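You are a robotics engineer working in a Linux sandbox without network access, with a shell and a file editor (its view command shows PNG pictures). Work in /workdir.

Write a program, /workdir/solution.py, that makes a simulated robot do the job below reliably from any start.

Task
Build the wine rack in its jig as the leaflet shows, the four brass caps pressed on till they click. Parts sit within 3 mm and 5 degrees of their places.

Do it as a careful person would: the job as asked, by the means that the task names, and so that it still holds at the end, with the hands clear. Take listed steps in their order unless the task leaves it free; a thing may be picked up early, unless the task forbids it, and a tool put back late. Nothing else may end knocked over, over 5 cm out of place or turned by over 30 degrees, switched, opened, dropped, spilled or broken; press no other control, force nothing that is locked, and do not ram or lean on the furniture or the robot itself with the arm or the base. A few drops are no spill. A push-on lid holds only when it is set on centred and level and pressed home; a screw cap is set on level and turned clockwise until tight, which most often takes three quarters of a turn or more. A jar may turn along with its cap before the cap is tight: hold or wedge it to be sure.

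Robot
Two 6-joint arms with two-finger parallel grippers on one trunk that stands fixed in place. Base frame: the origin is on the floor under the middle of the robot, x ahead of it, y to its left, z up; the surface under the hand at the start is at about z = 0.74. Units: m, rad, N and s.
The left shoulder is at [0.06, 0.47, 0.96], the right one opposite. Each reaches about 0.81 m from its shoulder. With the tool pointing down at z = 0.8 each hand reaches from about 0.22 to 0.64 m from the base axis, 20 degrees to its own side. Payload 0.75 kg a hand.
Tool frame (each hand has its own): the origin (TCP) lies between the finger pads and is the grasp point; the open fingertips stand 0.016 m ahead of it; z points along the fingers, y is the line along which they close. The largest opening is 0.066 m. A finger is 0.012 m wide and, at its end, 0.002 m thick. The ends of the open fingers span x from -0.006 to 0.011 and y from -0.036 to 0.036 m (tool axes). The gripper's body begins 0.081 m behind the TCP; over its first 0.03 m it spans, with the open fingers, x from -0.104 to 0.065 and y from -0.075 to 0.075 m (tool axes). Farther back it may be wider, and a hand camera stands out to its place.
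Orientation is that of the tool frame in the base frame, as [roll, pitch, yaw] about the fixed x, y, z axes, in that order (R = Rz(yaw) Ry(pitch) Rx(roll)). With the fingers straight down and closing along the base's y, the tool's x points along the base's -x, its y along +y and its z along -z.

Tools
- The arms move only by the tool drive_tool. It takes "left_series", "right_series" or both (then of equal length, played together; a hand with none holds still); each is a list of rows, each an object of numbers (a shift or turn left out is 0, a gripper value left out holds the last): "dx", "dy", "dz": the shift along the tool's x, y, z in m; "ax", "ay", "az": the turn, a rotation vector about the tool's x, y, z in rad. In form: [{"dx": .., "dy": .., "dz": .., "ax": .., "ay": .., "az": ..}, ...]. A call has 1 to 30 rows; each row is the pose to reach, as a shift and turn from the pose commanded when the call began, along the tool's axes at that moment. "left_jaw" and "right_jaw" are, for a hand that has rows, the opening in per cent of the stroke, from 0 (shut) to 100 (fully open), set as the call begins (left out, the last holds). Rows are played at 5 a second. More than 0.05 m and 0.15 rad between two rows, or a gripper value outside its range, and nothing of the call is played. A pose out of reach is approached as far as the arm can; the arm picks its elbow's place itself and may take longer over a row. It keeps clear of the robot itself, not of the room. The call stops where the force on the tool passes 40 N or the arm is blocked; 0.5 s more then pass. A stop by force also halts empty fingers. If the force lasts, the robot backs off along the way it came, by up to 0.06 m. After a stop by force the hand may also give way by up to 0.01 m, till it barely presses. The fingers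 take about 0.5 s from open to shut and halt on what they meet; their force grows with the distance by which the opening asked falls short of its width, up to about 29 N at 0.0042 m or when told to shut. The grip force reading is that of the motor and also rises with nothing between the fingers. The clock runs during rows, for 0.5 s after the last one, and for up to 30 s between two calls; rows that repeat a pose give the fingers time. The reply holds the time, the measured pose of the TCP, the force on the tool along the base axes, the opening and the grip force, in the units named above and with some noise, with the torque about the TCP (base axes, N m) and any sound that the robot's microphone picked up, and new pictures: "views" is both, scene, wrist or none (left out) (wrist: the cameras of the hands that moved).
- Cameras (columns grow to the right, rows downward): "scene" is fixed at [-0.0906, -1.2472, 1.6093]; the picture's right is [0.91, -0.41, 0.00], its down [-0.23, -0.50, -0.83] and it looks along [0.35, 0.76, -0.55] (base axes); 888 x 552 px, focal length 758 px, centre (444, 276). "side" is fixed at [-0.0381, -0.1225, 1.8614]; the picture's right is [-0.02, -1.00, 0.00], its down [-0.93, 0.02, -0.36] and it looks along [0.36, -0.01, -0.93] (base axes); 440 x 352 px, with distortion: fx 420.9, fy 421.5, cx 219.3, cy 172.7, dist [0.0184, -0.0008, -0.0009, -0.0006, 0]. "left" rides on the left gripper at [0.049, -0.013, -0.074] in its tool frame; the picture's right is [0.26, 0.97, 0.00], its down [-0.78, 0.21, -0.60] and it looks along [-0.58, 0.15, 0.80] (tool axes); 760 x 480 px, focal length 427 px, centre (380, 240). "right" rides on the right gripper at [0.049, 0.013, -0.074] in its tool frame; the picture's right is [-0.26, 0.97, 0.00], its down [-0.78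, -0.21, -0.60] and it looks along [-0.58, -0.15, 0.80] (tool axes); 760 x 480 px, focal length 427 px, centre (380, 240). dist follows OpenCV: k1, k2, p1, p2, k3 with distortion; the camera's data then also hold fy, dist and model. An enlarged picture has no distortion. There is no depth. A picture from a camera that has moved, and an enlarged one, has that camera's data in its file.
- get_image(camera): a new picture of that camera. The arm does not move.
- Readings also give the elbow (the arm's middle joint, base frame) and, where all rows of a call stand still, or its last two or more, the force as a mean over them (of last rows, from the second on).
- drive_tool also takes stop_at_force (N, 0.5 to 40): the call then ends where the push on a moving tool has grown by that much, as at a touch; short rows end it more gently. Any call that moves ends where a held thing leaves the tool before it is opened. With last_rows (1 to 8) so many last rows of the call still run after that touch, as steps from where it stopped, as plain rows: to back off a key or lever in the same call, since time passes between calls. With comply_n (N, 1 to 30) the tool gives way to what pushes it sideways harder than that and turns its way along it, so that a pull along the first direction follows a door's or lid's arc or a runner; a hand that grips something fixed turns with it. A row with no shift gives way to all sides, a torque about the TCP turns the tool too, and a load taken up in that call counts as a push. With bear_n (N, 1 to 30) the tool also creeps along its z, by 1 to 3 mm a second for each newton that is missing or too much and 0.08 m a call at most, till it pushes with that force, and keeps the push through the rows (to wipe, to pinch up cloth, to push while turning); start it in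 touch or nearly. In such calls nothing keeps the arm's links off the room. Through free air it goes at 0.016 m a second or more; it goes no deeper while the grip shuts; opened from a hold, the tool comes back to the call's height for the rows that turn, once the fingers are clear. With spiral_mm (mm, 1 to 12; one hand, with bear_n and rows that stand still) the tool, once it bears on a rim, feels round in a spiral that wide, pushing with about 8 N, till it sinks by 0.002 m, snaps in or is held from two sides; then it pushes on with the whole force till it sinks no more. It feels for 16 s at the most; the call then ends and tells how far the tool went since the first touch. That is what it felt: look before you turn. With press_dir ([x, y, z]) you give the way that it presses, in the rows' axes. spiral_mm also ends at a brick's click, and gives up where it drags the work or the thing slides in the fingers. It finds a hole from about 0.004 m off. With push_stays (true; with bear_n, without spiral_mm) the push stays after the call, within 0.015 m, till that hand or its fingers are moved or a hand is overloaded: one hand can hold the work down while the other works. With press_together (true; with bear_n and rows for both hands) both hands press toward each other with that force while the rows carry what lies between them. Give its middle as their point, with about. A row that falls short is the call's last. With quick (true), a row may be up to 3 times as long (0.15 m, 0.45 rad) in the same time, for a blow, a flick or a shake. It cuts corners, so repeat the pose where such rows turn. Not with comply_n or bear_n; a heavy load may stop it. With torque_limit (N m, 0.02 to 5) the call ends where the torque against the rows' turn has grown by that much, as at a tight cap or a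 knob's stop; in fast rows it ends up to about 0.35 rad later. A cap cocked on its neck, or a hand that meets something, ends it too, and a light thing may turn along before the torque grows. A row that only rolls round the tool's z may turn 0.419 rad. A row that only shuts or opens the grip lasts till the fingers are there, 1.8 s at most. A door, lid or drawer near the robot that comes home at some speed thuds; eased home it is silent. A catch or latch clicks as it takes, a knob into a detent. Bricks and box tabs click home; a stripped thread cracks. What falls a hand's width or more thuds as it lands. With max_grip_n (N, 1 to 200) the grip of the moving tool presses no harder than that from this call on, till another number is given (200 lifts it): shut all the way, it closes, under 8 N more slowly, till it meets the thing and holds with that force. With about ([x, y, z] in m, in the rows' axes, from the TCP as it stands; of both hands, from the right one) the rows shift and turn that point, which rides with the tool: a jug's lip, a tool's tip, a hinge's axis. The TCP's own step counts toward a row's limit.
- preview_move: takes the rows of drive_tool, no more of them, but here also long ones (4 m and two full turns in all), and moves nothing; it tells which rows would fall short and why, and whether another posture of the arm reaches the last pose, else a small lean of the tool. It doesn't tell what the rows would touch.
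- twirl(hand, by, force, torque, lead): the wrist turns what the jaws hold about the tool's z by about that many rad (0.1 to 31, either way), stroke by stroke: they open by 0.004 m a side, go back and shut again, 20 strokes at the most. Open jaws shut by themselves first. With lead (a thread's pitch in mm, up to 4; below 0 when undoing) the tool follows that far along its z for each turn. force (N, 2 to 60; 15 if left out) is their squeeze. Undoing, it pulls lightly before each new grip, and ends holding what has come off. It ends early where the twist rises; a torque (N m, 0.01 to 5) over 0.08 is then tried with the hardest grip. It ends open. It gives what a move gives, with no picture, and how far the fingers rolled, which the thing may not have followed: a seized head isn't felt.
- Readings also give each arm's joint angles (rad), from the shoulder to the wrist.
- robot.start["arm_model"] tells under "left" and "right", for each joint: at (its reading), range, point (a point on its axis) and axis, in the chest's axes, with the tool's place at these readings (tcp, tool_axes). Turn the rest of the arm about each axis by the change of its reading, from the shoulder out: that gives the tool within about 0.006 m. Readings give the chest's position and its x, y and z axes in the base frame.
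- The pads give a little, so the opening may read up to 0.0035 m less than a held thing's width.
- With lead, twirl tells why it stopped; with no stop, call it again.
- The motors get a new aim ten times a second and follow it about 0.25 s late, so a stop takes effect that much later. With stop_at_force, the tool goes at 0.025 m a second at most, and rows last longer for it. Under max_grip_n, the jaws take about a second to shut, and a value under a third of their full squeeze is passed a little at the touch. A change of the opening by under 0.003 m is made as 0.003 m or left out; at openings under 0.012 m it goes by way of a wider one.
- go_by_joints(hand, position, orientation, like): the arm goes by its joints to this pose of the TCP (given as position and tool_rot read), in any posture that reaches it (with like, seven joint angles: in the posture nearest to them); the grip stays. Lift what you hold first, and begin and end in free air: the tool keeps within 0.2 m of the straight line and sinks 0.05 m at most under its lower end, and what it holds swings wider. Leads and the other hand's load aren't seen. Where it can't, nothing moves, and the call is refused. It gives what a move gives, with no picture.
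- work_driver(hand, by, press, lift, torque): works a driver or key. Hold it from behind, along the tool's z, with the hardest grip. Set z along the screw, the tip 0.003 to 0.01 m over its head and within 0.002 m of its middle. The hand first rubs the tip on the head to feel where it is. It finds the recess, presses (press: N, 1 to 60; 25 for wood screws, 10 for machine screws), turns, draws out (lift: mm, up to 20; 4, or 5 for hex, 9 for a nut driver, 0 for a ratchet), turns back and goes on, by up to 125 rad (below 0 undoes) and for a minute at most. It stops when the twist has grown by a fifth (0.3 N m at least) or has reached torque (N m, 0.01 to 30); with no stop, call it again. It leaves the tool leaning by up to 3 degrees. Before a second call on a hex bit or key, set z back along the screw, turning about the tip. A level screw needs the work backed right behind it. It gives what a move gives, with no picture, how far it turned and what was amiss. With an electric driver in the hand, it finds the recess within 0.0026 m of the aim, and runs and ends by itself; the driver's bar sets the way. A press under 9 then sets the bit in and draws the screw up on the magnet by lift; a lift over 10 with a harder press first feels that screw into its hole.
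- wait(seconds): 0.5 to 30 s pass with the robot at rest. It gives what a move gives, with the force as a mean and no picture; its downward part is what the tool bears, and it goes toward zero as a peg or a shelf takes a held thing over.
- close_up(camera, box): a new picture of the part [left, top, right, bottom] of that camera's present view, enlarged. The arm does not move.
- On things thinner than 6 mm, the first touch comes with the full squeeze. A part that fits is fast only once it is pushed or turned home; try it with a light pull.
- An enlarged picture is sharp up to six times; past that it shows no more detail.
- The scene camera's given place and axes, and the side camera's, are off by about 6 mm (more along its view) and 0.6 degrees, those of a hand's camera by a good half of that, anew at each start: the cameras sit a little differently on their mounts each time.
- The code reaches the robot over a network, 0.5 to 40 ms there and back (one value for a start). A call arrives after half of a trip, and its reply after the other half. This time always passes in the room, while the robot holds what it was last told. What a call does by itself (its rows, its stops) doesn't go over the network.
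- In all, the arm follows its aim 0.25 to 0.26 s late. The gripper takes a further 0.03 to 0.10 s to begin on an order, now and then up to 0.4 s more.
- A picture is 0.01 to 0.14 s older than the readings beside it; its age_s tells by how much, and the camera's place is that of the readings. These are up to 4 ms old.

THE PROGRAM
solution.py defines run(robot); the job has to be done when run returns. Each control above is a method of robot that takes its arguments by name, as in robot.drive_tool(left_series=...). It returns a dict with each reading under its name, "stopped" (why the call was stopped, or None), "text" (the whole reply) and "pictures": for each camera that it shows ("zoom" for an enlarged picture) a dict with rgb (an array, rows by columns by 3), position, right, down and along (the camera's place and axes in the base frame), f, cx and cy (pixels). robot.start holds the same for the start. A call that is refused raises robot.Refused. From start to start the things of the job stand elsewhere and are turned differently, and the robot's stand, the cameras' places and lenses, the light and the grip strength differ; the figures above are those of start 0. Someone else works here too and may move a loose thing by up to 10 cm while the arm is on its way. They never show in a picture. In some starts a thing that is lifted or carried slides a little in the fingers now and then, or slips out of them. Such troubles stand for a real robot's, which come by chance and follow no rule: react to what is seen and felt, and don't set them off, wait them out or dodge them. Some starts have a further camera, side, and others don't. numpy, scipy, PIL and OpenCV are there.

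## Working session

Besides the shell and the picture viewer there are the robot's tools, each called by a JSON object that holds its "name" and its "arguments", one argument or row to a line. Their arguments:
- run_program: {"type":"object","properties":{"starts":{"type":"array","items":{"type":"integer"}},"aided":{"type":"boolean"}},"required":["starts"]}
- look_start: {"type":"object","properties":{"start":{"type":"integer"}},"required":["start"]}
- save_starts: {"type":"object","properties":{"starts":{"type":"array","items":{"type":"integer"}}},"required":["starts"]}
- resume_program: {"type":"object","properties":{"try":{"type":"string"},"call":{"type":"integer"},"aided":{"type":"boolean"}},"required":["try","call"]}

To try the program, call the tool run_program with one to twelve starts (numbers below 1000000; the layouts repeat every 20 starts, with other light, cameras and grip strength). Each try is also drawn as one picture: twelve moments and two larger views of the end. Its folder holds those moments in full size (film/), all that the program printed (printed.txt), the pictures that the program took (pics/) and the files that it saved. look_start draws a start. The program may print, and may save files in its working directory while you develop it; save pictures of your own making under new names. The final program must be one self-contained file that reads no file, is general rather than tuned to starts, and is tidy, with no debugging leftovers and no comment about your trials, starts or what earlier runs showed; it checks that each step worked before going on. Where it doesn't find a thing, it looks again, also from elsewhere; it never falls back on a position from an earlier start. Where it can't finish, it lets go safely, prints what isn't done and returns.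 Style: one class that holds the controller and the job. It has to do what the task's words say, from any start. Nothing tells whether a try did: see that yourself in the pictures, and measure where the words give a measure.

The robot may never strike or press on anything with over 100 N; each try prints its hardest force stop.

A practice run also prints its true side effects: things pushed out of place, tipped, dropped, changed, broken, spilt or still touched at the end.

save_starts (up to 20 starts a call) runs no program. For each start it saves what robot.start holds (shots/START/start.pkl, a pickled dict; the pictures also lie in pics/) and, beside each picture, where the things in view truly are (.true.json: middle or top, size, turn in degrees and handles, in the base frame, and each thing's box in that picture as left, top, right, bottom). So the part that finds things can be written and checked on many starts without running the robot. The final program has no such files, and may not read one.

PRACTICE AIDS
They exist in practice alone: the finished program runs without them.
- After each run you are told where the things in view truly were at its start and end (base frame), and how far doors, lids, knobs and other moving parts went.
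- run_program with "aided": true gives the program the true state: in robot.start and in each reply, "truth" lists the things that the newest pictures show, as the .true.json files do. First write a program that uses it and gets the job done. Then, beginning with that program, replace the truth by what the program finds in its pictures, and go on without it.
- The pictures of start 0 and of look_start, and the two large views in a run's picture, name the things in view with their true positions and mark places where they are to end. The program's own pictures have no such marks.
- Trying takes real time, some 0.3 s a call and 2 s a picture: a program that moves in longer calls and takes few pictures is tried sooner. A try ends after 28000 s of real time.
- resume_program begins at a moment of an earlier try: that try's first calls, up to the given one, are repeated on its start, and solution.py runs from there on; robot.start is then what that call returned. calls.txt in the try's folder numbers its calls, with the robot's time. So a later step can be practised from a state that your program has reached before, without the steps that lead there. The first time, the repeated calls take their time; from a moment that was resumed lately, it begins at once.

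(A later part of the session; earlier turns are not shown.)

```bash
cd /workdir/dev; cat src/c_vision.py src/d_arms.py
```

```text
# ---------------------------------------------------------------- matching models to pictures

# Each material's tone against the table's: mean, deviation and correlations of brightness, red and blue.
COLOURS = {TABLE: ((-.09, 0, .01), (.25, .032, .047), (0, 0, -.35)),
           PLY: ((.46, .32, -.22), (.18, .027, .05), (-.35, .25, -.65)),
           OAK: ((0, .4, -.1), (.32, .04, .07), (-.08, .6, -.45)),
           DARK: ((-.64, .3, .09), (.32, .06, .09), (0, .7, -.13)),
           STOP: ((-.11, .76, -.33), (.28, .08, .14), (-.4, .6, -.7)),
           BRASS: ((-.2, .33, -.63), (.42, .07, .17), (.2, .6, -.1)),
           ROBOT: ((-.66, .14, .22), (.35, .06, .09), (-.4, .35, -.7)),
           BEECH: ((.55, .33, -.13), (.25, .04, .06), (-.4, .3, -.6)),
           CARD: ((.6, .15, .2), (.3, .05, .08), (0, 0, -.4))}
TONE_LO, TONE_HI, TONE_STEPS = np.array([-1.8, -.4, -1.3]), np.array([1.6, 1.2, .7]), 64


def colour_table():
    grid = np.stack(np.meshgrid(*np.linspace(TONE_LO, TONE_HI, TONE_STEPS).T, indexing='ij'), -1)
    likelihoods = []
    for mean, deviation, (a, b, c) in COLOURS.values():
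        cov = np.outer(deviation, deviation) * [[1, a, b], [a, 1, c], [b, c, 1]]
        distance = ((grid - mean) @ np.linalg.inv(cov) * (grid - mean)).sum(-1)
        likelihoods.append((1 + distance / 6) ** -4.5 / np.sqrt(np.linalg.det(cov)))
    likelihoods = np.stack(likelihoods, -1)
    return (likelihoods / (likelihoods.sum(-1, keepdims=True) + 2)).astype(np.float32)


COLOUR_TABLE = colour_table()


def tone(rgb):
    c = np.log(rgb + 8)
    return np.stack([c.mean(-1), c[..., 0] - c[..., 1], c[..., 2] - c[..., 1]], -1)


def materials(rgb, tint):
    """The probability of each material for each colour."""
    k = np.round((tone(rgb) - tint - TONE_LO) / (TONE_HI - TONE_LO) * (TONE_STEPS - 1))
    k = np.clip(k, 0, TONE_STEPS - 1).astype(int)
    return COLOUR_TABLE[k[..., 0], k[..., 1], k[..., 2]]


def table_tone(rgb):
    """The tone of the green table, which tells a camera's brightness and colour cast."""
    tones = tone(cv2.resize(rgb, None, fx=.2, fy=.2, interpolation=cv2.INTER_AREA)).reshape(-1, 3)
    tones = tones[tones[:, 0] > min(3.7, np.median(tones[:, 0]))]
    green = -tones[:, 1] - .4 * tones[:, 2]
    tint = np.median(tones[green > np.percentile(green, 96)], 0)
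    for _ in range(4):
        tint = np.median(tones[np.linalg.norm((tones - tint) / [.6, .07, .12], axis=1) < 1], 0)
    return tint


def camera_pose(picture):
    axes = np.array([picture[name] for name in ('right', 'down', 'along')]).T
    return pose_of(picture['position'], Rotation.from_matrix(axes).as_matrix())


def lens_of(picture, camera):
    return Record(camera=camera, f=picture['f'], centre=np.array([picture['cx'], picture['cy']]) - .5,
                  size=np.array(picture['rgb'].shape[1::-1]))


def project(view, points):
    """Pixels and depths of points in the world."""
    p = carry(inverse(world(view.camera)), points)
    return p[..., :2] / np.maximum(p[..., 2:], 1e-4) * view.f + view.centre, p[..., 2]


def enter(planes, origin, directions):
    """How far along each ray it enters a convex solid."""
    rate = planes[:, :3] @ directions.T
    with np.errstate(divide='ignore', invalid='ignore'):
        t = -(planes[:, :3] @ origin + planes[:, 3])[:, None] / rate
    first, last = np.where(rate < 0, t, -np.inf).max(0), np.where(rate >= 0, t, np.inf).min(0)
    return np.where((first < last) & (first > 0), first, np.inf)


def cast(view, pixels, scenery):
    """Depth, material and index in the scenery of what each pixel should show."""
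    C = world(view.camera)
    directions = np.c_[(pixels - view.centre) / view.f, np.ones(len(pixels))] @ C[:3, :3].T
    depth, material, owner = np.full(len(pixels), np.inf), np.full(len(pixels), TABLE), np.full(len(pixels), -1)
    for k, thing in enumerate(scenery + view.blinds):
        back, shape = inverse(world(thing)), thing.shape
        origin, local = carry(back, C[:3, 3]), directions @ back[:3, :3].T
        within = box_distance(origin, shape.lo, shape.hi) <= 0
        near = np.flatnonzero(within | (enter(shape.bounds, origin, local) < depth))
        for stuff, planes in shape.pieces if len(near) else ():
            t = enter(planes, origin, local[near])
            hit = t < depth[near]
            depth[near[hit]], material[near[hit]], owner[near[hit]] = t[hit], stuff, k
    return depth, material, owner


def outline(view, thing, gap):
    """Points about gap pixels apart on the edges that face the camera: place, pixel, depth and direction."""
    shape, T = thing.shape, world(thing)
    eye = carry(inverse(T), world(view.camera)[:3, 3])
    facing = (unit(eye - shape.edges[:, :1]) * shape.edges[:, 2:]).sum(-1).max(1)[shape.edge] > .02
    points, along = shape.points[facing], shape.along[facing]
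    for r0, z0, r1, z1 in shape.cones:
        cosine = (r0 + (r1 - r0) / (z1 - z0) * (eye[2] - z0)) / np.hypot(*eye[:2])
        for side in (-1, 1) if abs(cosine) < 1 else ():
            angle = np.arctan2(eye[1], eye[0]) + side * np.arccos(cosine)
            low, high = [np.array([r * np.cos(angle), r * np.sin(angle), z]) for r, z in ((r0, z0), (r1, z1))]
            line = np.linspace(low, high, int((z1 - z0) / MM) + 2)[1:-1]
            points, along = np.r_[points, line], np.r_[along, np.tile(unit(high - low), (len(line), 1))]
    pixel, depth = project(view, carry(T, points))
    run = project(view, carry(T, points + along * MM))[0] - pixel
    use = np.flatnonzero((depth > .02) & (pixel > 3).all(1) & (pixel < view.size - 4).all(1))
    use = use[np.diff(np.cumsum(np.linalg.norm(run[use], axis=1)) // gap, prepend=-1) > 0]
    return points[use], pixel[use], depth[use], unit(run[use])


def samples(view, things, scenery, gap=7):
    """The things' edge points that should show, with their normal in the picture and the materials beside them."""
    found = [outline(view, thing, gap) for thing in things]
    point, pixel, depth, run = [np.concatenate(column) for column in zip(*found)]
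    thing = np.repeat(np.arange(len(things)), [len(row[0]) for row in found])
    normal = np.c_[-run[:, 1], run[:, 0]]
    hit, material, owner = [a.reshape(3, -1) for a in
                            cast(view, np.r_[pixel, pixel - 2 * normal, pixel + 2 * normal], scenery)]
    own = owner[1:] == np.array([(scenery + view.blinds).index(each) for each in things])[thing]
    use = (hit[0] > depth - 1.1 * MM) & (own | (hit[1:] > depth - 3 * MM - 12 * depth / view.f)).all(0)
    return Record(point=point[use], pixel=pixel[use], normal=normal[use], thing=thing[use],
                  sides=material[1:, use].T)


def jacobian(view, seen, things, free):
    """How each sample's pixel moves with steps of the free frames: samples x 2 x parameters."""
    C, riding = world(view.camera), chain(view.camera)
    J = np.zeros((len(seen.point), 2, 6 * len(free)))
    for k in np.unique(seen.thing):
        use, carrying = seen.thing == k, chain(things[k])
        places = carry(world(things[k]), seen.point[use])
        p = carry(inverse(C), places)
        lens = view.f / p[:, 2, None, None] * (C[:3, :2].T - (p[:, :2] / p[:, 2:])[:, :, None] * C[:3, 2])
        for i, frame in enumerate(free):
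            sign = (frame in carrying) - (frame in riding)
            if sign:
                T = world(frame)
                local = sign * lens @ T[:3, :3]
                J[use, :, 6 * i:6 * i + 6] = np.dstack([local, np.cross(carry(inverse(T), places)[:, None], local)])
    return J


def find_edges(view, seen, reach):
    """The three likeliest edges of the picture along each sample's normal: their offsets and scores."""
    at = seen.pixel[:, None] + np.arange(-reach - 3, reach + 4)[:, None] * seen.normal[:, None]
    run = seen.normal[:, None, ::-1] * [1, -1]
    profile = np.mean([cv2.remap(view.rgb, (at + k * run).astype(np.float32), None, cv2.INTER_LINEAR,
                                 borderMode=cv2.BORDER_REPLICATE) for k in range(-2, 3)], 0)
    tones, rows, n = tone(profile), np.arange(len(profile)), 2 * reach + 1
    strength = np.linalg.norm((tones[:, 3:-1] - tones[:, 1:-3]) * [1, 2, 1], axis=2)
    peak = (strength[:, 1:-1] >= strength[:, :-2]) & (strength[:, 1:-1] > strength[:, 2:])
    chance = materials((profile[:, 1:] + profile[:, :-1]) / 2, view.tint)
    a, b = chance[rows, :, seen.sides[:, 0]], chance[rows, :, seen.sides[:, 1]]
    suits = np.where(seen.sides[:, :1] == seen.sides[:, 1:], .5 * np.minimum(a[:, :n], a[:, 5:]),
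                     .9 * np.clip(a[:, :n] - a[:, 5:] + b[:, 5:] - b[:, :n], 0, 1))
    score = peak * (.1 + suits) * np.clip((strength[:, 1:-1] - .03) / .15, 0, 1)
    best, rows = np.argsort(-score, 1)[:, :3], rows[:, None]
    slope = ((profile[:, 3:-1] - profile[:, 1:-3]) ** 2).sum(2)
    before, on, after = [slope[rows, best + k] for k in range(3)]
    return best - reach + 1.3 * (after - before) / (before + on + after + 1e-6), score[rows, best]


def search(view, things, scenery, free, rng, count=1500):
    """Moves the free frames to where the things' outlines best part the picture's materials."""
    seen = samples(view, things, scenery, 9)
    use = rng.permutation(np.flatnonzero(seen.sides[:, 0] != seen.sides[:, 1]))[:350]
    if len(use) < 10:
        return
    root = np.linalg.cholesky(block_diag(*[frame.cov for frame in free]))
    J = (jacobian(view, seen, things, free)[use] @ root).reshape(-1, len(root)).astype(np.float32)
    metric = J.T @ J / len(use)
    steps = rng.normal(size=(count, len(root)))
    for scale in np.geomspace(max(np.sqrt(np.trace(metric)) / 4, 3), 2.5, 5):
        chance = np.pad(cv2.GaussianBlur(view.chance, (0, 0), scale / 3), ((1, 1), (1, 1), (0, 0)))
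        height, width, depth = chance.shape
        at = (seen.pixel[use] + (steps.astype(np.float32) @ J.T).reshape(len(steps), -1, 2)) / 2 + 1.25
        score = -.004 * (steps ** 2).sum(1)
        for side in (-1, 1):
            cell = np.clip(at + side * scale / 2 * seen.normal[use], 0, [width - 1, height - 1]).astype(int)
            k = (cell[..., 1] * width + cell[..., 0]) * depth
            score += side * (chance.take(k + seen.sides[use, 1]) - chance.take(k + seen.sides[use, 0])).mean(1) / 2
        order = np.argsort(-score)
        jitter = np.linalg.cholesky(np.linalg.inv(metric / (.45 * scale) ** 2 + 3 * np.eye(len(root))))
        parents = order[(rng.random(count // 2) ** 2 * count / 25).astype(int)]
        steps = np.r_[steps[order[:1]], steps[parents] + rng.normal(size=(count // 2, len(root))) @ jitter.T]
    for frame, step in zip(free, (root @ steps[0]).reshape(-1, 6)):
        frame.pose = frame.pose @ step_pose(step)


def fit(views, things, scenery, free, prior=None, reaches=(8, 4, 3)):
    """Moves the free frames till the things' edges lie on the pictures' edges.

    Gives the frames' covariances and, by view and thing, how many edge points should show and how many do.
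    """
    prior = [frame.pose for frame in free] if prior is None else prior
    known = information = block_diag(*[np.linalg.inv(frame.cov) for frame in free])
    due = found = np.zeros((len(views), len(things)))
    for reach in reaches:
        rows = []
        for k, view in enumerate(views):
            seen = samples(view, things, scenery)
            if len(seen.point):
                rows.append((np.einsum('ij,ijk->ik', seen.normal, jacobian(view, seen, things, free)),
                             *find_edges(view, seen, reach), seen.thing + k * len(things)))
        if not rows:
            break
        J, offset, score, tally = [np.concatenate(column) for column in zip(*rows)]
        moved = np.concatenate([pose_step(inverse(pose) @ frame.pose) for pose, frame in zip(prior, free)])
        step = np.zeros(len(moved))
        for width in np.geomspace(.7 * reach, max(.8, reach / 5), 8):
            weight = score * np.exp(-.5 * ((offset - (J @ step)[:, None]) / width) ** 2)
            weight /= weight.sum(1, keepdims=True) + .2
            variance = max(width, 1.3) ** 2
            information = (J.T * weight.sum(1) / variance) @ J + known
            step = np.linalg.solve(information, J.T @ (weight * offset).sum(1) / variance - known @ moved)
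        for frame, own in zip(free, step.reshape(-1, 6)):
            frame.pose = frame.pose @ step_pose(own)
        due, found = [np.bincount(tally, w, due.size).reshape(due.shape) for w in (None, weight.sum(1))]
    cov = np.linalg.inv(information)
    return Record(due=due, found=found, support=found.sum() / max(due.sum(), 1),
                  cov={frame: cov[6 * i:6 * i + 6, 6 * i:6 * i + 6] for i, frame in enumerate(free)})


def pixel_grid(view, gap):
    x, y = np.meshgrid(*[np.arange(n // gap) * gap + (gap - 1) / 2 for n in view.size])
    return np.c_[x.ravel(), y.ravel()], x.shape


def filled(views, thing, scenery):
    """How much of what should show the thing has its colour, from 0 to 1."""
    chances = [np.zeros(1)]
    for view in views:
        pixel, depth = project(view, carry(world(thing), thing.shape.filling))
        pixel = pixel[(depth > .02) & (pixel > 0).all(1) & (pixel < view.size - 2).all(1)]
        _, material, owner = cast(view, pixel, scenery)
        shows = owner == scenery.index(thing)
        column, row = (pixel[shows] / 2).astype(int).T
        chances.append(view.chance[row, column, material[shows]])
    return np.concatenate(chances).mean()


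def notches_agree(views, bar, scenery):
    """Whether a bar's upper face is unevenly lit where it should be notched and even elsewhere, from -1 to 1."""
    T, total = world(bar), 0
    up = np.round(T[2, :3])
    along, across = np.meshgrid(np.arange(-17, 18) * MM, np.array([-7, -6, 6, 7]) * MM)
    patch = along[..., None] * [1, 0, 0] + across[..., None] * np.cross(up, [1, 0, 0]) + up * bar.shape.hi
    for mark, notch in zip(bar.shape.marks, bar.shape.notches):
        votes = []
        for view in views:
            pixel, depth = project(view, carry(T, mark + patch))
            if (depth > .02).all() and (pixel > 0).all() and (pixel < view.size - 1).all():
                if (cast(view, pixel[:, ::4].reshape(-1, 2), scenery)[0] > depth[:, ::4].ravel() - 3 * MM).all():
                    light = tone(cv2.remap(view.rgb, pixel.astype(np.float32), None, cv2.INTER_LINEAR))[..., 0].mean(0)
                    light -= np.linspace(light[:3].mean(), light[-3:].mean(), len(light))
                    votes.append(np.clip(np.log(light.std() / .07 + 1e-6), -1, 1))
        total += (1 if up[2] * notch >= 0 else -1) * sum(votes) / (len(votes) + .3) / 3
    return total


MAP_CELL = 4 * MM
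MAP_GRID = np.stack(np.meshgrid(np.arange(-.4, .44, MAP_CELL), np.arange(-.7, .7, MAP_CELL), indexing='ij'), -1)


def table_map(views, scenery, z):
    """The materials as seen from above at height z, leaving out what the scenery explains or hides."""
    points = np.dstack([MAP_GRID, np.full(MAP_GRID.shape[:2], z)])
    total, weights = 0, 1e-6
    for view in views:
        pixels, size = pixel_grid(view, 4)
        free = (cast(view, pixels, scenery)[2] < 0).reshape(size).astype(np.float32)
        pixel, depth = project(view, points)
        at = (pixel + .5).astype(np.float32)
        sight = points - world(view.camera)[:3, 3]
        weight = cv2.remap(cv2.erode(free, None), at / 4 - .5, None, cv2.INTER_NEAREST) * (depth > .02)
        weight = (weight * sight[..., 2] ** 6 / (sight ** 2).sum(-1) ** 4).astype(np.float32)[..., None]
        total, weights = total + weight * cv2.remap(view.chance, at / 2 - .5, None, cv2.INTER_LINEAR), weights + weight
    return total / weights


def oblongs(inside, around, length, width, yaws, count):
    """The likeliest places in a map for an oblong of one material amid another: scores and poses, best first."""
    n = int(np.hypot(length, width) / 2 * MM / MAP_CELL) + 4
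    offsets = np.mgrid[-n:n + 1, -n:n + 1].transpose(1, 2, 0) * MAP_CELL / MM
    best, best_yaw, cores = np.zeros(inside.shape), np.zeros(inside.shape, int), []
    for k, yaw in enumerate(yaws):
        beyond = (np.abs(offsets @ turn(2, yaw)[:2, :2]) - [length / 2, width / 2]).max(-1)
        core, rim = beyond < -1, (beyond > 2) & (beyond < 11)
        within, without = [cv2.filter2D(chance, -1, np.float32(mask / mask.sum()), borderType=cv2.BORDER_CONSTANT)
                           for chance, mask in ((inside, core), (around, rim))]
        score = within * (.3 + .7 * without)
        best_yaw[score > best], best = k, np.maximum(best, score)
        cores.append(np.argwhere(core) - n)
    peaks = np.argwhere((best == cv2.dilate(best, np.ones((5, 5)))) & (best > .1))
    found, taken = [], np.zeros(inside.shape, bool)
    for i, j in peaks[np.argsort(-best[tuple(peaks.T)])][:20 * count]:
        cells = tuple(np.clip(cores[best_yaw[i, j]] + [i, j], 0, np.array(inside.shape) - 1).T)
        if taken[cells].mean() < .15:
            taken[cells] = True
            found.append((best[i, j], shift(*MAP_GRID[i, j]) @ turn(2, yaws[best_yaw[i, j]])))
    return found[:count]


# ---------------------------------------------------------------- arm kinematics

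UPPER_ARM, FOREARM, HAND = np.array([.05955, 0, .3]), .3, .2
JOINT_AXES = (2, 1, 1, 0, 1, 0)
REACH = .6
JOINT_LO, JOINT_HI = np.array([-2.9, -1.3, .3, -2.2, .2, -2.9]), np.array([2.9, 1.19, 2.75, 2.2, 2.05, 2.9])
# How far a joint's command must lie from where it is to go, going down and going up, to beat friction and weight.
FRICTION = np.array([[-3, -39, -15, 0, -4, -4], [3, -4, 2, 4, 6, 3]]) * 1e-3
# Deviations of what an arm's readings leave out: the joints' zeros, its stand, its tool, and a passing rest.
ARM_ERRORS = np.r_[np.array([1, 1, 1, 2, 2.5, 2.5]) * DEG, np.array([30, 30, 8]) * MM, np.array([.4, .4, 2]) * DEG,
                   [2 * MM] * 3, [1 * DEG] * 3, [.35 * MM] * 3, [.1 * DEG] * 3]


def links(q):
    """The frames of the six joints and of the tool in the shoulder's frame, for one posture or several."""
    q = np.asarray(q)
    offsets = (shift(), shift(), shift(*UPPER_ARM) @ turn(1, -np.pi / 2), shift(FOREARM), shift(), shift())
    frames = [shift()]
    for k, (offset, axis) in enumerate(zip(offsets, JOINT_AXES)):
        frames.append(frames[-1] @ offset @ turn(axis, q[..., k]))
    return frames[1:] + [frames[-1] @ shift(HAND) @ turn(1, np.pi / 2)]


def posture(T, reach=REACH):
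    """Joint angles for tool poses in the shoulder's frame, and by how much the wrist falls short of them."""
    wrist = T[..., :3, 3] - HAND * T[..., :3, 2]
    wanted, height = np.hypot(wrist[..., 0], wrist[..., 1]), np.clip(wrist[..., 2], -.5, .5)
    out = np.clip(wanted, .05, np.sqrt(reach ** 2 - height ** 2))
    span, upper, lean = np.hypot(out, height), np.linalg.norm(UPPER_ARM), np.arctan2(out, height)
    waist = np.arctan2(wrist[..., 1], wrist[..., 0])
    shoulder = (lean - np.arccos((upper ** 2 + span ** 2 - FOREARM ** 2) / (2 * upper * span))
                - np.arctan2(UPPER_ARM[0], UPPER_ARM[2]))
    elbow = lean + np.arccos((FOREARM ** 2 + span ** 2 - upper ** 2) / (2 * FOREARM * span)) - shoulder
    M = turn(1, np.pi / 2 - shoulder - elbow) @ turn(2, -waist) @ T @ turn(1, -np.pi / 2)
    q = np.stack([waist, shoulder, elbow, np.arctan2(M[..., 1, 0], -M[..., 2, 0]),
                  np.arccos(np.clip(M[..., 0, 0], -1, 1)), np.arctan2(M[..., 0, 1], M[..., 0, 2])], -1)
    return q, np.abs(wanted - out)


def error_jacobian(q):
    """How a step of the tool, in its own axes, follows from the arm's errors (see ARM_ERRORS)."""
    *joints, tool = links(q)
    axes = np.array([T[:3, axis] for T, axis in zip(joints, JOINT_AXES)])
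    levers = tool[:3, 3] - np.array([T[:3, 3] for T in joints])
    J = np.block([[np.cross(axes, levers).T, np.eye(3), np.cross(np.eye(3), tool[:3, 3]).T],
                  [axes.T, np.zeros((3, 3)), np.eye(3)]])
    return np.c_[np.kron(np.eye(2), tool[:3, :3].T) @ J, np.eye(6), np.eye(6)]


def strain(q):
    """A cost that grows near the joints' limits, a straight elbow and a straight wrist; infinite beyond them."""
    room = np.minimum(q - JOINT_LO, JOINT_HI - q)
    cost = (np.maximum(1 - room / [.3, .3, .7, 1.2, .4, .4], 0) ** 2).sum(-1)
    return np.where((room < 0).any(-1), np.inf, cost)


def hand_balls(width):
    """Balls that cover the hand at an opening, in the tool's axes: centres and radii."""
    tip = np.array([[x, y, z] for s in (0, 1) for t in (0, 1)
                    for x, y, z in (((-8.8, 21.4)[s], 17.9 * t, -34), ((-.8, 10.5)[s], 2.6 * t, 13))])
    finger = np.r_[skin(tip, 8), skin(box((-18, 0, -66), (30, 24, -42)), 16)] * MM + [0, width / 2, 0]
    palm = np.concatenate([skin(box(np.add(lo, 6), np.subtract(hi, 6)), 20) for lo, hi in PALM]) * MM
    finger_radii = np.interp(finger[:, 2], [-.04, 0], [3 * MM, 0])
    return np.r_[finger, finger * [1, -1, 1], palm], np.r_[finger_radii, finger_radii, np.full(len(palm), 12 * MM)]
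```

```bash
cd /workdir/dev; cat src/d_job.py src/e_control.py
```

```text
# ---------------------------------------------------------------- the leaflet's steps and the ways to hold a part

def seat(kind, x, y, z, yaw, depth):
    """A part's place in the rack, and how deep the part goes into what lies below it."""
    return Record(kind=kind, pose=shift(x * MM, y * MM, z * MM) @ turn(2, yaw * DEG), depth=depth * MM)


def layer(bottom, rail_depth, cross_depth):
    z, half = bottom + BAR_HEIGHT / 2, BAR_HEIGHT / 2
    return [seat('rail', PITCH, 0, z, 90, rail_depth), seat('rail', -PITCH, 0, z, 90, rail_depth),
            seat('cross', 0, PITCH, z, 0, cross_depth), seat('cross', 0, -PITCH, z, 0, cross_depth),
            seat('middle', 0, 0, z, 0, half), seat('key', 0, 0, z, 90, half)]


def corners(kind, z, depth):
    return [seat(kind, x * PITCH, y * PITCH, z, 0, depth) for x in (-1, 1) for y in (-1, 1)]


UPPER_LAYER = BAR_HEIGHT + POST_LENGTH
SEATS = (layer(0, 6, BAR_HEIGHT / 2) + corners('post', BAR_HEIGHT, LOWER_TENON)
         + layer(UPPER_LAYER, UPPER_TENON, UPPER_TENON - BAR_HEIGHT / 2)
         + corners('cap', UPPER_LAYER + BAR_HEIGHT, UPPER_TENON - BAR_HEIGHT))
PAD = shift(4.75 * MM, 0, 11 * MM)


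def grip_pose(kind, along, height, tilt, roll=0):
    """The jaws in a part's frame, the fingertips' lowest corner at a height over its underside."""
    low = SHAPES[kind].lo[2] + 5 * MM * (abs(np.sin(tilt)) + np.cos(tilt)) + 14 * MM * abs(np.sin(roll))
    return shift(along, 0, low + height) @ turn(0, roll) @ turn(1, np.pi + tilt) @ inverse(PAD)


def make_handling(kind):
    """How a kind of part is held: poses of the jaws in its frame with their costs, and its symmetries."""
    if kind == 'post':
        places, steepest = [(0, z, (z - 60) / 200) for z in (60, 75, 90, 104)], 66
    elif kind == 'cap':
        places, steepest = [(0, 2, 0)], 48
    else:
        places, steepest = [(s * x, 3, (x / 100) ** 2) for x in (20, 36, 52, 68) for s in (-1, 1)], 42
    tilts = np.arange(-steepest, steepest + 1, 6) * DEG
    grips = np.array([grip_pose(kind, x * MM, z * MM, tilt) for x, z, _ in places for tilt in tilts])
    costs = np.array([cost + .5 * (tilt - .1) ** 2 for _, _, cost in places for tilt in tilts])
    width = SHAPES[kind].hi[1] - SHAPES[kind].lo[1]
    points, radii = hand_balls(width + 10 * MM)
    fits = clearance(carry(grips, points), radii, [body(kind, shift())]) > 1.5 * MM
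    return Record(kind=kind, grips=grips[fits], costs=costs[fits], width=width, opening=width + 10 * MM,
                  turns=turn(2, np.arange(0, 360, 180 if kind in BARS else 15) * DEG),
                  back=(70 if kind == 'post' else 45) * MM)


HANDLING = {each.kind: make_handling(each.kind) for each in SEATS[:7] + SEATS[-1:]}
# How unsure a part's pose in the jaws is: on being taken, from look to look, and once it has slid.
TAKEN, CREEP = spread((2, .4, 2), (.5, 1.5, .5)), spread((.7, .15, .7), (.1, .5, .1))
SLIDE = spread((4, .1, 4), (.1, 4, .1))
SEATED = spread((.8, .8, .3), .3)
YAWS = np.arange(0, 180, 3) * DEG
SURE = .35
DETOUR = 1.2
CARD_LEAN = 25 * DEG
# Places on the left to survey the table from (eye x, y, z and target x, y); the right arm mirrors them.
STATIONS = ((-.15, .11, .33, -.12, .03), (-.19, .3, .33, -.17, .29), (-.08, .28, .38, -.04, .28),
            (.04, .3, .36, .12, .3), (.1, .14, .34, .17, .1))


# ---------------------------------------------------------------- the controller and the job

class RackBuilder:
    def __init__(self, robot):
        self.robot = robot
        self.rng = np.random.default_rng(0)
        self.jig = body('jig', shift())
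        self.holder = None
        self.fixtures, self.loose, self.built = [], [], []
        self.seats, self.handy = {}, set()
        self.ground = np.zeros(MAP_GRID.shape[:2], bool)
        self.table = Frame(shift(z=TABLE_Z), shape=blocks_shape(((-1000, -1000, -200), (1000, 1000, 0))))
        self.keep_out = [Frame(shift(), shape=blocks_shape(((-200, -700, 0), (450, 700, 150))))]
        self.arms = [self.make_arm(name) for name in ('left', 'right')]
        self.read(robot.start)

    # ------------------------------------------------------------ the arms

    def make_arm(self, name):
        """An arm's record. Its hand is the frame that the camera is fixed in, its jaws are the true tool frame."""
        start = self.robot.start
        shoulder = np.add(start['chest position'], start['arm_model'][name]['point'][1])
        hand = Frame(shift())
        jaws = Frame(shift(), spread(2.5, .35), parent=hand)
        picture = start['pictures'][name]
        camera = Frame(inverse(self.reading(start, name)) @ camera_pose(picture), parent=hand)
        return Record(name=name, shoulder=shift(*shoulder), stand=shift(*shoulder - [.44, 0, .74 - TABLE_Z]),
                      errors=np.zeros(24), cov=np.diag(ARM_ERRORS ** 2), friction=FRICTION.copy(),
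                      q=np.zeros(6), aim=None, width=0, tint=None, held=None,
                      hand=hand, jaws=jaws, camera=camera, lens=lens_of(picture, camera),
                      grip=Frame(shift(), parent=jaws),
                      fingers=[Frame(shift(), None, finger_shape(side), jaws) for side in (-1, 1)],
                      palm=Frame(shift(), None, blocks_shape(*PALM), jaws),
                      forearm=Frame(shift(), shape=blocks_shape(((-330, -30, -30), (30, 30, 30)))),
                      upper_arm=Frame(shift(), shape=blocks_shape(((-30, -35, 0), (60, 35, 330)))),
                      base=Frame(shift(), shape=blocks_shape(((-300, -550, -400), (115, 550, -127)),
                                                             ((-70, -70, -127), (70, 70, 30)))))

    @staticmethod
    def reading(reply, name):
        R = Rotation.from_euler('xyz', reply[name + '_tool_rot']).as_matrix()
        return pose_of(reply[name + '_position'], R)

    def other(self, arm):
        return self.arms[arm is self.arms[0]]

    def read(self, reply):
        for arm in self.arms:
            arm.width = reply[arm.name + '_width']
            self.set_joints(arm, self.reading(reply, arm.name))

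    def set_joints(self, arm, read_pose):
        q = posture(inverse(arm.shoulder) @ read_pose, .6057)[0]
        kept = np.r_[np.ones(18), np.full(6, np.exp(-.05 - np.abs(q - arm.q).sum() / .4))]
        arm.errors *= kept
        arm.cov = arm.cov * np.outer(kept, kept) + np.diag((1 - kept ** 2) * ARM_ERRORS ** 2)
        arm.q = q
        self.pose_arm(arm)

    def pose_arm(self, arm):
        """Brings the arm's frames into line with its joints and with what is known of its errors."""
        frames, J = self.true_links(arm, arm.q), error_jacobian(arm.q + arm.errors[:6])
        arm.upper_arm.pose, arm.forearm.pose, arm.hand.pose = frames[1], frames[3], frames[6]
        arm.hand.cov = J @ arm.cov @ J.T
        arm.base.pose = arm.stand @ step_pose(arm.errors[6:12])
        for finger, side in zip(arm.fingers, (-1, 1)):
            finger.pose = shift(y=side * arm.width / 2)

    @staticmethod
    def true_links(arm, q):
        frames = [arm.stand @ step_pose(arm.errors[6:12]) @ T for T in links(q + arm.errors[:6])]
        return frames[:6] + [frames[6] @ step_pose(arm.errors[12:18] + arm.errors[18:])]

    def jaws_at(self, arm, q):
        return self.true_links(arm, q)[6] @ arm.jaws.pose

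    @staticmethod
    def joints_for(arm, jaws):
        """The joint readings that put the jaws at these poses, and by how much the arm falls short."""
        tool = step_pose(arm.errors[12:18] + arm.errors[18:]) @ arm.jaws.pose
        q, short = posture(inverse(arm.base.pose) @ jaws @ inverse(tool))
        return q - arm.errors[:6], short

    def learn(self, arm, expected, cov):
        """Takes a hand pose found in pictures into the estimate of the arm's errors."""
        gain = arm.cov @ error_jacobian(arm.q + arm.errors[:6]).T @ np.linalg.inv(arm.hand.cov)
        arm.errors += gain @ pose_step(inverse(expected) @ arm.hand.pose)
        arm.cov -= gain @ (arm.hand.cov - cov) @ gain.T
        self.pose_arm(arm)

    def sync(self, arm):
        """Makes the robot's command the pose that the arm is in."""
        T = arm.shoulder @ links(arm.q)[6]
        arm.aim = arm.q.copy()
        self.read(self.robot.go_by_joints(hand=arm.name, position=T[:3, 3].tolist(),
                                          orientation=Rotation.from_matrix(T[:3, :3]).as_euler('xyz').tolist()))

    def play(self, arm, aims, **options):
        """Commands these joint angles one after the other; gives the last reply."""
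        if arm.aim is None:
            self.sync(arm)
        rows = [arm.aim]
        for aim in aims:
            step = pose_step(inverse(links(rows[-1])[6]) @ links(aim)[6])
            count = int(max(np.linalg.norm(step[:3]) / .045, np.linalg.norm(step[3:]) / .135)) + 1
            rows += list(np.linspace(rows[-1], aim, count + 1)[1:])
        for first in range(1, len(rows), 20):
            poses = inverse(links(arm.aim)[6]) @ links(rows[first:first + 20])[6]
            series = [dict(zip(('dx', 'dy', 'dz', 'ax', 'ay', 'az'), pose_step(T).tolist())) for T in poses]
            reply = self.robot.drive_tool(**{arm.name + '_series': series}, **options)
            self.read(reply)
            arm.aim = None if reply['stopped'] else rows[first:first + 20][-1]
            if reply['stopped']:
                break
        return reply

    def drive(self, arm, path, learning=True, **options):
        """Leads the joints through the path, each commanded ahead by its friction, and lets them rest there."""
        q, lead, side, aims = arm.q, arm.friction.mean(0), np.full(6, -1), []
        for goal in path:
            moves = np.abs(goal - q) > 6e-4
            side, q = np.where(moves, goal > q, side), np.where(moves, goal, q)
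            lead = np.where(moves, arm.friction[side, np.arange(6)], lead)
            aims.append(q + lead)
        reply = self.play(arm, aims + [aims[-1], q + arm.friction.mean(0)], **options)
        if learning and not reply['stopped']:
            for joint in np.flatnonzero(side >= 0):
                arm.friction[side[joint], joint] += .7 * np.clip(q - arm.q, -.008, .008)[joint]
            arm.friction = np.sort(np.clip(arm.friction, FRICTION - .02, FRICTION + .02), 0)
        return reply

    def set_jaws(self, arm, width):
        options = {arm.name + '_jaw': float(np.clip(width / .066 * 100, 0, 100))}
        return self.play(arm, [arm.q if arm.aim is None else arm.aim] * 3, **options)

    def line(self, arm, goal, gap=.01, start=None):
        """The path that takes the jaws straight to a pose."""
        now = world(arm.jaws) if start is None else start
        step = pose_step(inverse(now) @ goal)
        count = int(max(np.linalg.norm(step[:3]) / gap, np.linalg.norm(step[3:]) / (4 * gap))) + 1
        return self.joints_for(arm, np.array([now @ step_pose(step * k / count) for k in range(1, count + 1)]))[0]

    def miss(self, arm, goal):
        """How far the fingertips, or the held part's marks, are from where this pose of the jaws puts them."""
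        points = np.array([[0, 0, .016]])
        if arm.held:
            points = carry(arm.grip.pose @ arm.held.pose, arm.held.shape.marks)
        return carry(goal, points) - carry(world(arm.jaws), points)

    def settle(self, arm, goal, within=.5 * MM, tries=5):
        """Goes straight to a pose and corrects till it is there; tells whether it is."""
        for _ in range(tries):
            if self.drive(arm, self.line(arm, goal))['stopped']:
                return False
            if np.linalg.norm(self.miss(arm, goal) * [1, 1, .6], axis=1).max() < within:
                return True
        return np.linalg.norm(self.miss(arm, goal), axis=1).max() < 4 * within

    # ------------------------------------------------------------ keeping clear

    def things(self):
        return self.fixtures + self.built + self.loose + [arm.held for arm in self.arms if arm.held]

    @staticmethod
    def parts_of(arm):
        return arm.fingers + [arm.palm, arm.forearm, arm.upper_arm]

    def obstacles(self):
        return [self.table] + self.fixtures + self.built + self.loose + self.keep_out + [arm.base for arm in self.arms]

    def room(self, arm, q, width, obstacles, load=None, enough=.02):
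        """For each posture, the least distance of the hand, the forearm and a load from the obstacles."""
        points, radii = hand_balls(width)
        if load is not None:
            cover = np.concatenate([skin(box(*limits), .016) for limits in load.shape.boxes])
            points = np.r_[points, carry(arm.grip.pose @ load.pose, cover)]
            radii = np.r_[radii, np.zeros(len(cover))]
        frames = self.true_links(arm, q)
        forearm = carry(frames[3], np.outer(np.linspace(-FOREARM, 0, 9), [1, 0, 0]))
        return clearance(np.concatenate([carry(frames[6] @ arm.jaws.pose, points), forearm], 1),
                         np.r_[radii, np.full(9, .042)], obstacles, enough)

    def route(self, arm, goal, width):
        """A clear path of the joints to a posture: up, across and down; None if there is none."""
        obstacles, rival = self.obstacles(), self.parts_of(self.other(arm))
        rival += [self.other(arm).held] if self.other(arm).held else []
        ends = self.jaws_at(arm, np.array([arm.q, goal]))
        best, most = None, 0
        for extra in (0, .03, .06, .1, .15, .2, .26):
            raised = [shift(z=ends[:, 2, 3].max() + extra - T[2, 3]) @ T for T in ends]
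            stops = [arm.q, *np.clip(self.joints_for(arm, np.array(raised))[0], JOINT_LO, JOINT_HI), goal]
            path = []
            for a, b in zip(stops, stops[1:]):
                step = pose_step(inverse(links(a)[6]) @ links(b)[6])
                count = max(np.linalg.norm(step[:3]) / .015, np.abs(b - a).max() / .055)
                path += list(np.linspace(a, b, int(count) + 2)[1:]) if count > .2 else []
            path = np.array(path + [goal])
            room = np.minimum(self.room(arm, path, width, obstacles, arm.held),
                              self.room(arm, path, width, rival, arm.held, .04) - .02)
            away = np.linalg.norm(self.jaws_at(arm, path)[:, None, :3, 3] - ends[:, :3, 3], axis=2).min(1)
            spare = (room - np.minimum(.2 * away - .004, .012)).min()
            if spare > 0:
                return path
            if room[away > .01].min(initial=1) > most:
                best, most = path, room[away > .01].min(initial=1)
        return best if most > .004 else None

    def travel(self, arm, goal, width=None):
        """Takes the arm to a posture, the other arm making way if need be; tells whether it got there."""
        path = self.route(arm, goal, width or arm.width)
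        if path is None and not self.other(arm).held and self.make_way(self.other(arm)):
            path = self.route(arm, goal, width or arm.width)
        if path is None:
            return False
        options = {arm.name + '_jaw': float(min(width / .066 * 100, 100))} if width else {}
        rows = np.r_[path[:1], path[2:-2:2], path[-2:]]
        if self.drive(arm, rows, **options)['stopped']:
            return False
        if np.abs(arm.q - goal).max() > .06:
            self.sync(arm)
        return np.abs(arm.q - goal).max() <= .06

    def make_way(self, arm):
        """Folds the arm away on its own side."""
        rest = np.array([.15 if arm.name == 'right' else -.15, -.45, 2.1, 0, 1.3, np.clip(arm.q[5], -1.5, 1.5)])
        path = self.route(arm, rest, arm.width) if np.abs(arm.q - rest).max() > .1 else None
        return path is not None and not self.drive(arm, np.r_[path[:1], path[2:-2:2], path[-2:]])['stopped']

    # ------------------------------------------------------------ looking

    def picture(self, arm, focus=None, zoom=1):
        """A view from a hand's camera, enlarged about a pixel if one is given."""
        if zoom == 1:
            picture = self.robot.get_image(camera=arm.name)['pictures'][arm.name]
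        else:
            half = arm.lens.size / zoom / 2
            middle = np.clip(focus, half, arm.lens.size - half)
            corners = np.r_[middle - half, middle + half].round().astype(int).tolist()
            picture = self.robot.close_up(camera=arm.name, box=corners)['pictures']['zoom']
        rgb = picture['rgb'].astype(np.float32)
        if arm.tint is None:
            arm.tint = table_tone(rgb)
        chance = materials(cv2.resize(rgb, None, fx=.5, fy=.5, interpolation=cv2.INTER_AREA), arm.tint)
        return Record(rgb=rgb, chance=chance, tint=arm.tint, arm=arm, **vars(lens_of(picture, arm.camera)),
                      blinds=arm.fingers + self.parts_of(self.other(arm)))

    @staticmethod
    def freeze(view):
        """The view as it is now, no longer following the arms."""
        return Record(**{**vars(view), 'camera': Frame(world(view.camera)),
                         'blinds': [Frame(world(part), shape=part.shape) for part in view.blinds]})

    def viewpoints(self, arm, eyes, target, raised=12 * DEG):
        """Clear postures in which the camera looks at the target from one of the eyes, the handiest first."""
        along = unit(target - np.asarray(eyes))
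        right = unit(np.cross(along, [0, 1, .01]))
        sights = np.array([pose_of(eye, np.c_[r, np.cross(a, r), a]) for eye, r, a in zip(eyes, right, along)])
        cameras = sights[:, None] @ turn(2, np.arange(18) * 20 * DEG) @ turn(0, -raised)
        q, short = self.joints_for(arm, cameras @ inverse(arm.camera.pose) @ arm.jaws.pose)
        cost = strain(q) + .05 * np.abs(q - arm.q).sum(-1) + np.where(short > 0, np.inf, 0)
        use = np.argsort(cost, 1)[:, :3]
        q, cost = np.take_along_axis(q, use[..., None], 1).reshape(-1, 6), np.take_along_axis(cost, use, 1).ravel()
        q = q[np.argsort(cost)[:np.isfinite(cost).sum()]]
        return q[self.room(arm, q, .066, self.obstacles(), enough=.03) > .025] if len(q) else q

    def look_from(self, arm, eye, target):
        """A view of the target from about the eye, or None if the arm can't get there."""
        toward = unit((arm.base.pose[:3, 3] - eye) * [1, 1, 0])
        for back in np.arange(0, .2, .04):
            for q in self.viewpoints(arm, [eye + back * toward], target)[:2]:
                if self.travel(arm, q, .066):
                    return self.picture(arm)
        return None

    def observe(self, views, part=None, thorough=False):
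        """Fits the hands and the known things to the views and learns from it; tells whether they and the part show."""
        things, hands = self.things(), [view.arm.hand for view in views]
        moves = {thing: thing.parent or thing for thing in things if thing not in self.fixtures}
        free = hands + list(moves.values())
        before = [frame.pose for frame in free]
        prior = [self.seats.get(frame, frame).pose for frame in free]
        still = [thing for thing in things if thing is not part and thing.parent is None]
        mover, best = moves.get(part, Frame(shift())), None
        cov = mover.cov
        for attempt in range(4):
            for view, hand in zip(views, hands):
                for _ in range(2 if attempt > 1 or np.trace(hand.cov[:3, :3]) > (3 * MM) ** 2 else 0):
                    search(view, still, things, [hand], self.rng)
            if part and attempt:
                mover.cov = cov + attempt ** 2 * (SLIDE if part.parent else lying(part.pose, 4, 2))
                search(views[attempt % len(views) - 1], [part], things, [mover], self.rng, 600)
            result = fit(views, things, things, free, prior, (14, 8, 5, 3))
            result.poses, result.total = [frame.pose for frame in free], result.found.sum()
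            steps = [pose_step(inverse(pose) @ hand.pose) for pose, hand in zip(before, hands)]
            likely = all(step @ np.linalg.solve(hand.cov + spread(2, .4), step) < 60 for step, hand in zip(steps, hands))
            if likely and result.support > .4 and result.total > (1.02 * best.total if best else 30):
                best = result if not part or self.shows(views, part, result) else best
            mover.cov = cov
            for frame, pose in zip(free, before):
                frame.pose = pose
            if best and attempt >= thorough:
                break
        if best is None:
            return False
        for frame, pose in zip(free, best.poses):
            frame.pose = pose
        for view, pose in zip(views, before):
            self.learn(view.arm, pose, best.cov[view.arm.hand])
        for (thing, mover), found in zip(moves.items(), best.found.sum(0)[len(self.fixtures):]):
            if thing not in self.built and found > 10:
                mover.cov = best.cov[mover] + (CREEP if thing.parent else lying(thing.pose, 1, .4))
        return True

    def shows(self, views, part, result):
        k = self.things().index(part)
        due, found = result.due[:, k].sum(), result.found[:, k].sum()
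        colour = max(filled(views, part, self.things()), .7 if part.parent else .55)
        return found > 8 and found / due * colour ** .5 > SURE

    def locate_jaws(self, view):
        """Finds the fingers in their own camera's view."""
        arm = view.arm
        expected = arm.jaws.pose
        if np.trace(arm.jaws.cov[:3, :3]) > (2 * MM) ** 2:
            search(view, arm.fingers, [], [arm.jaws], self.rng)
        result = fit([view], arm.fingers, [], [arm.jaws], [expected], (10, 6, 4))
        if result.support > .3:
            arm.jaws.cov = result.cov[arm.jaws] + spread(.2, .03)
        else:
            arm.jaws.pose = expected
```

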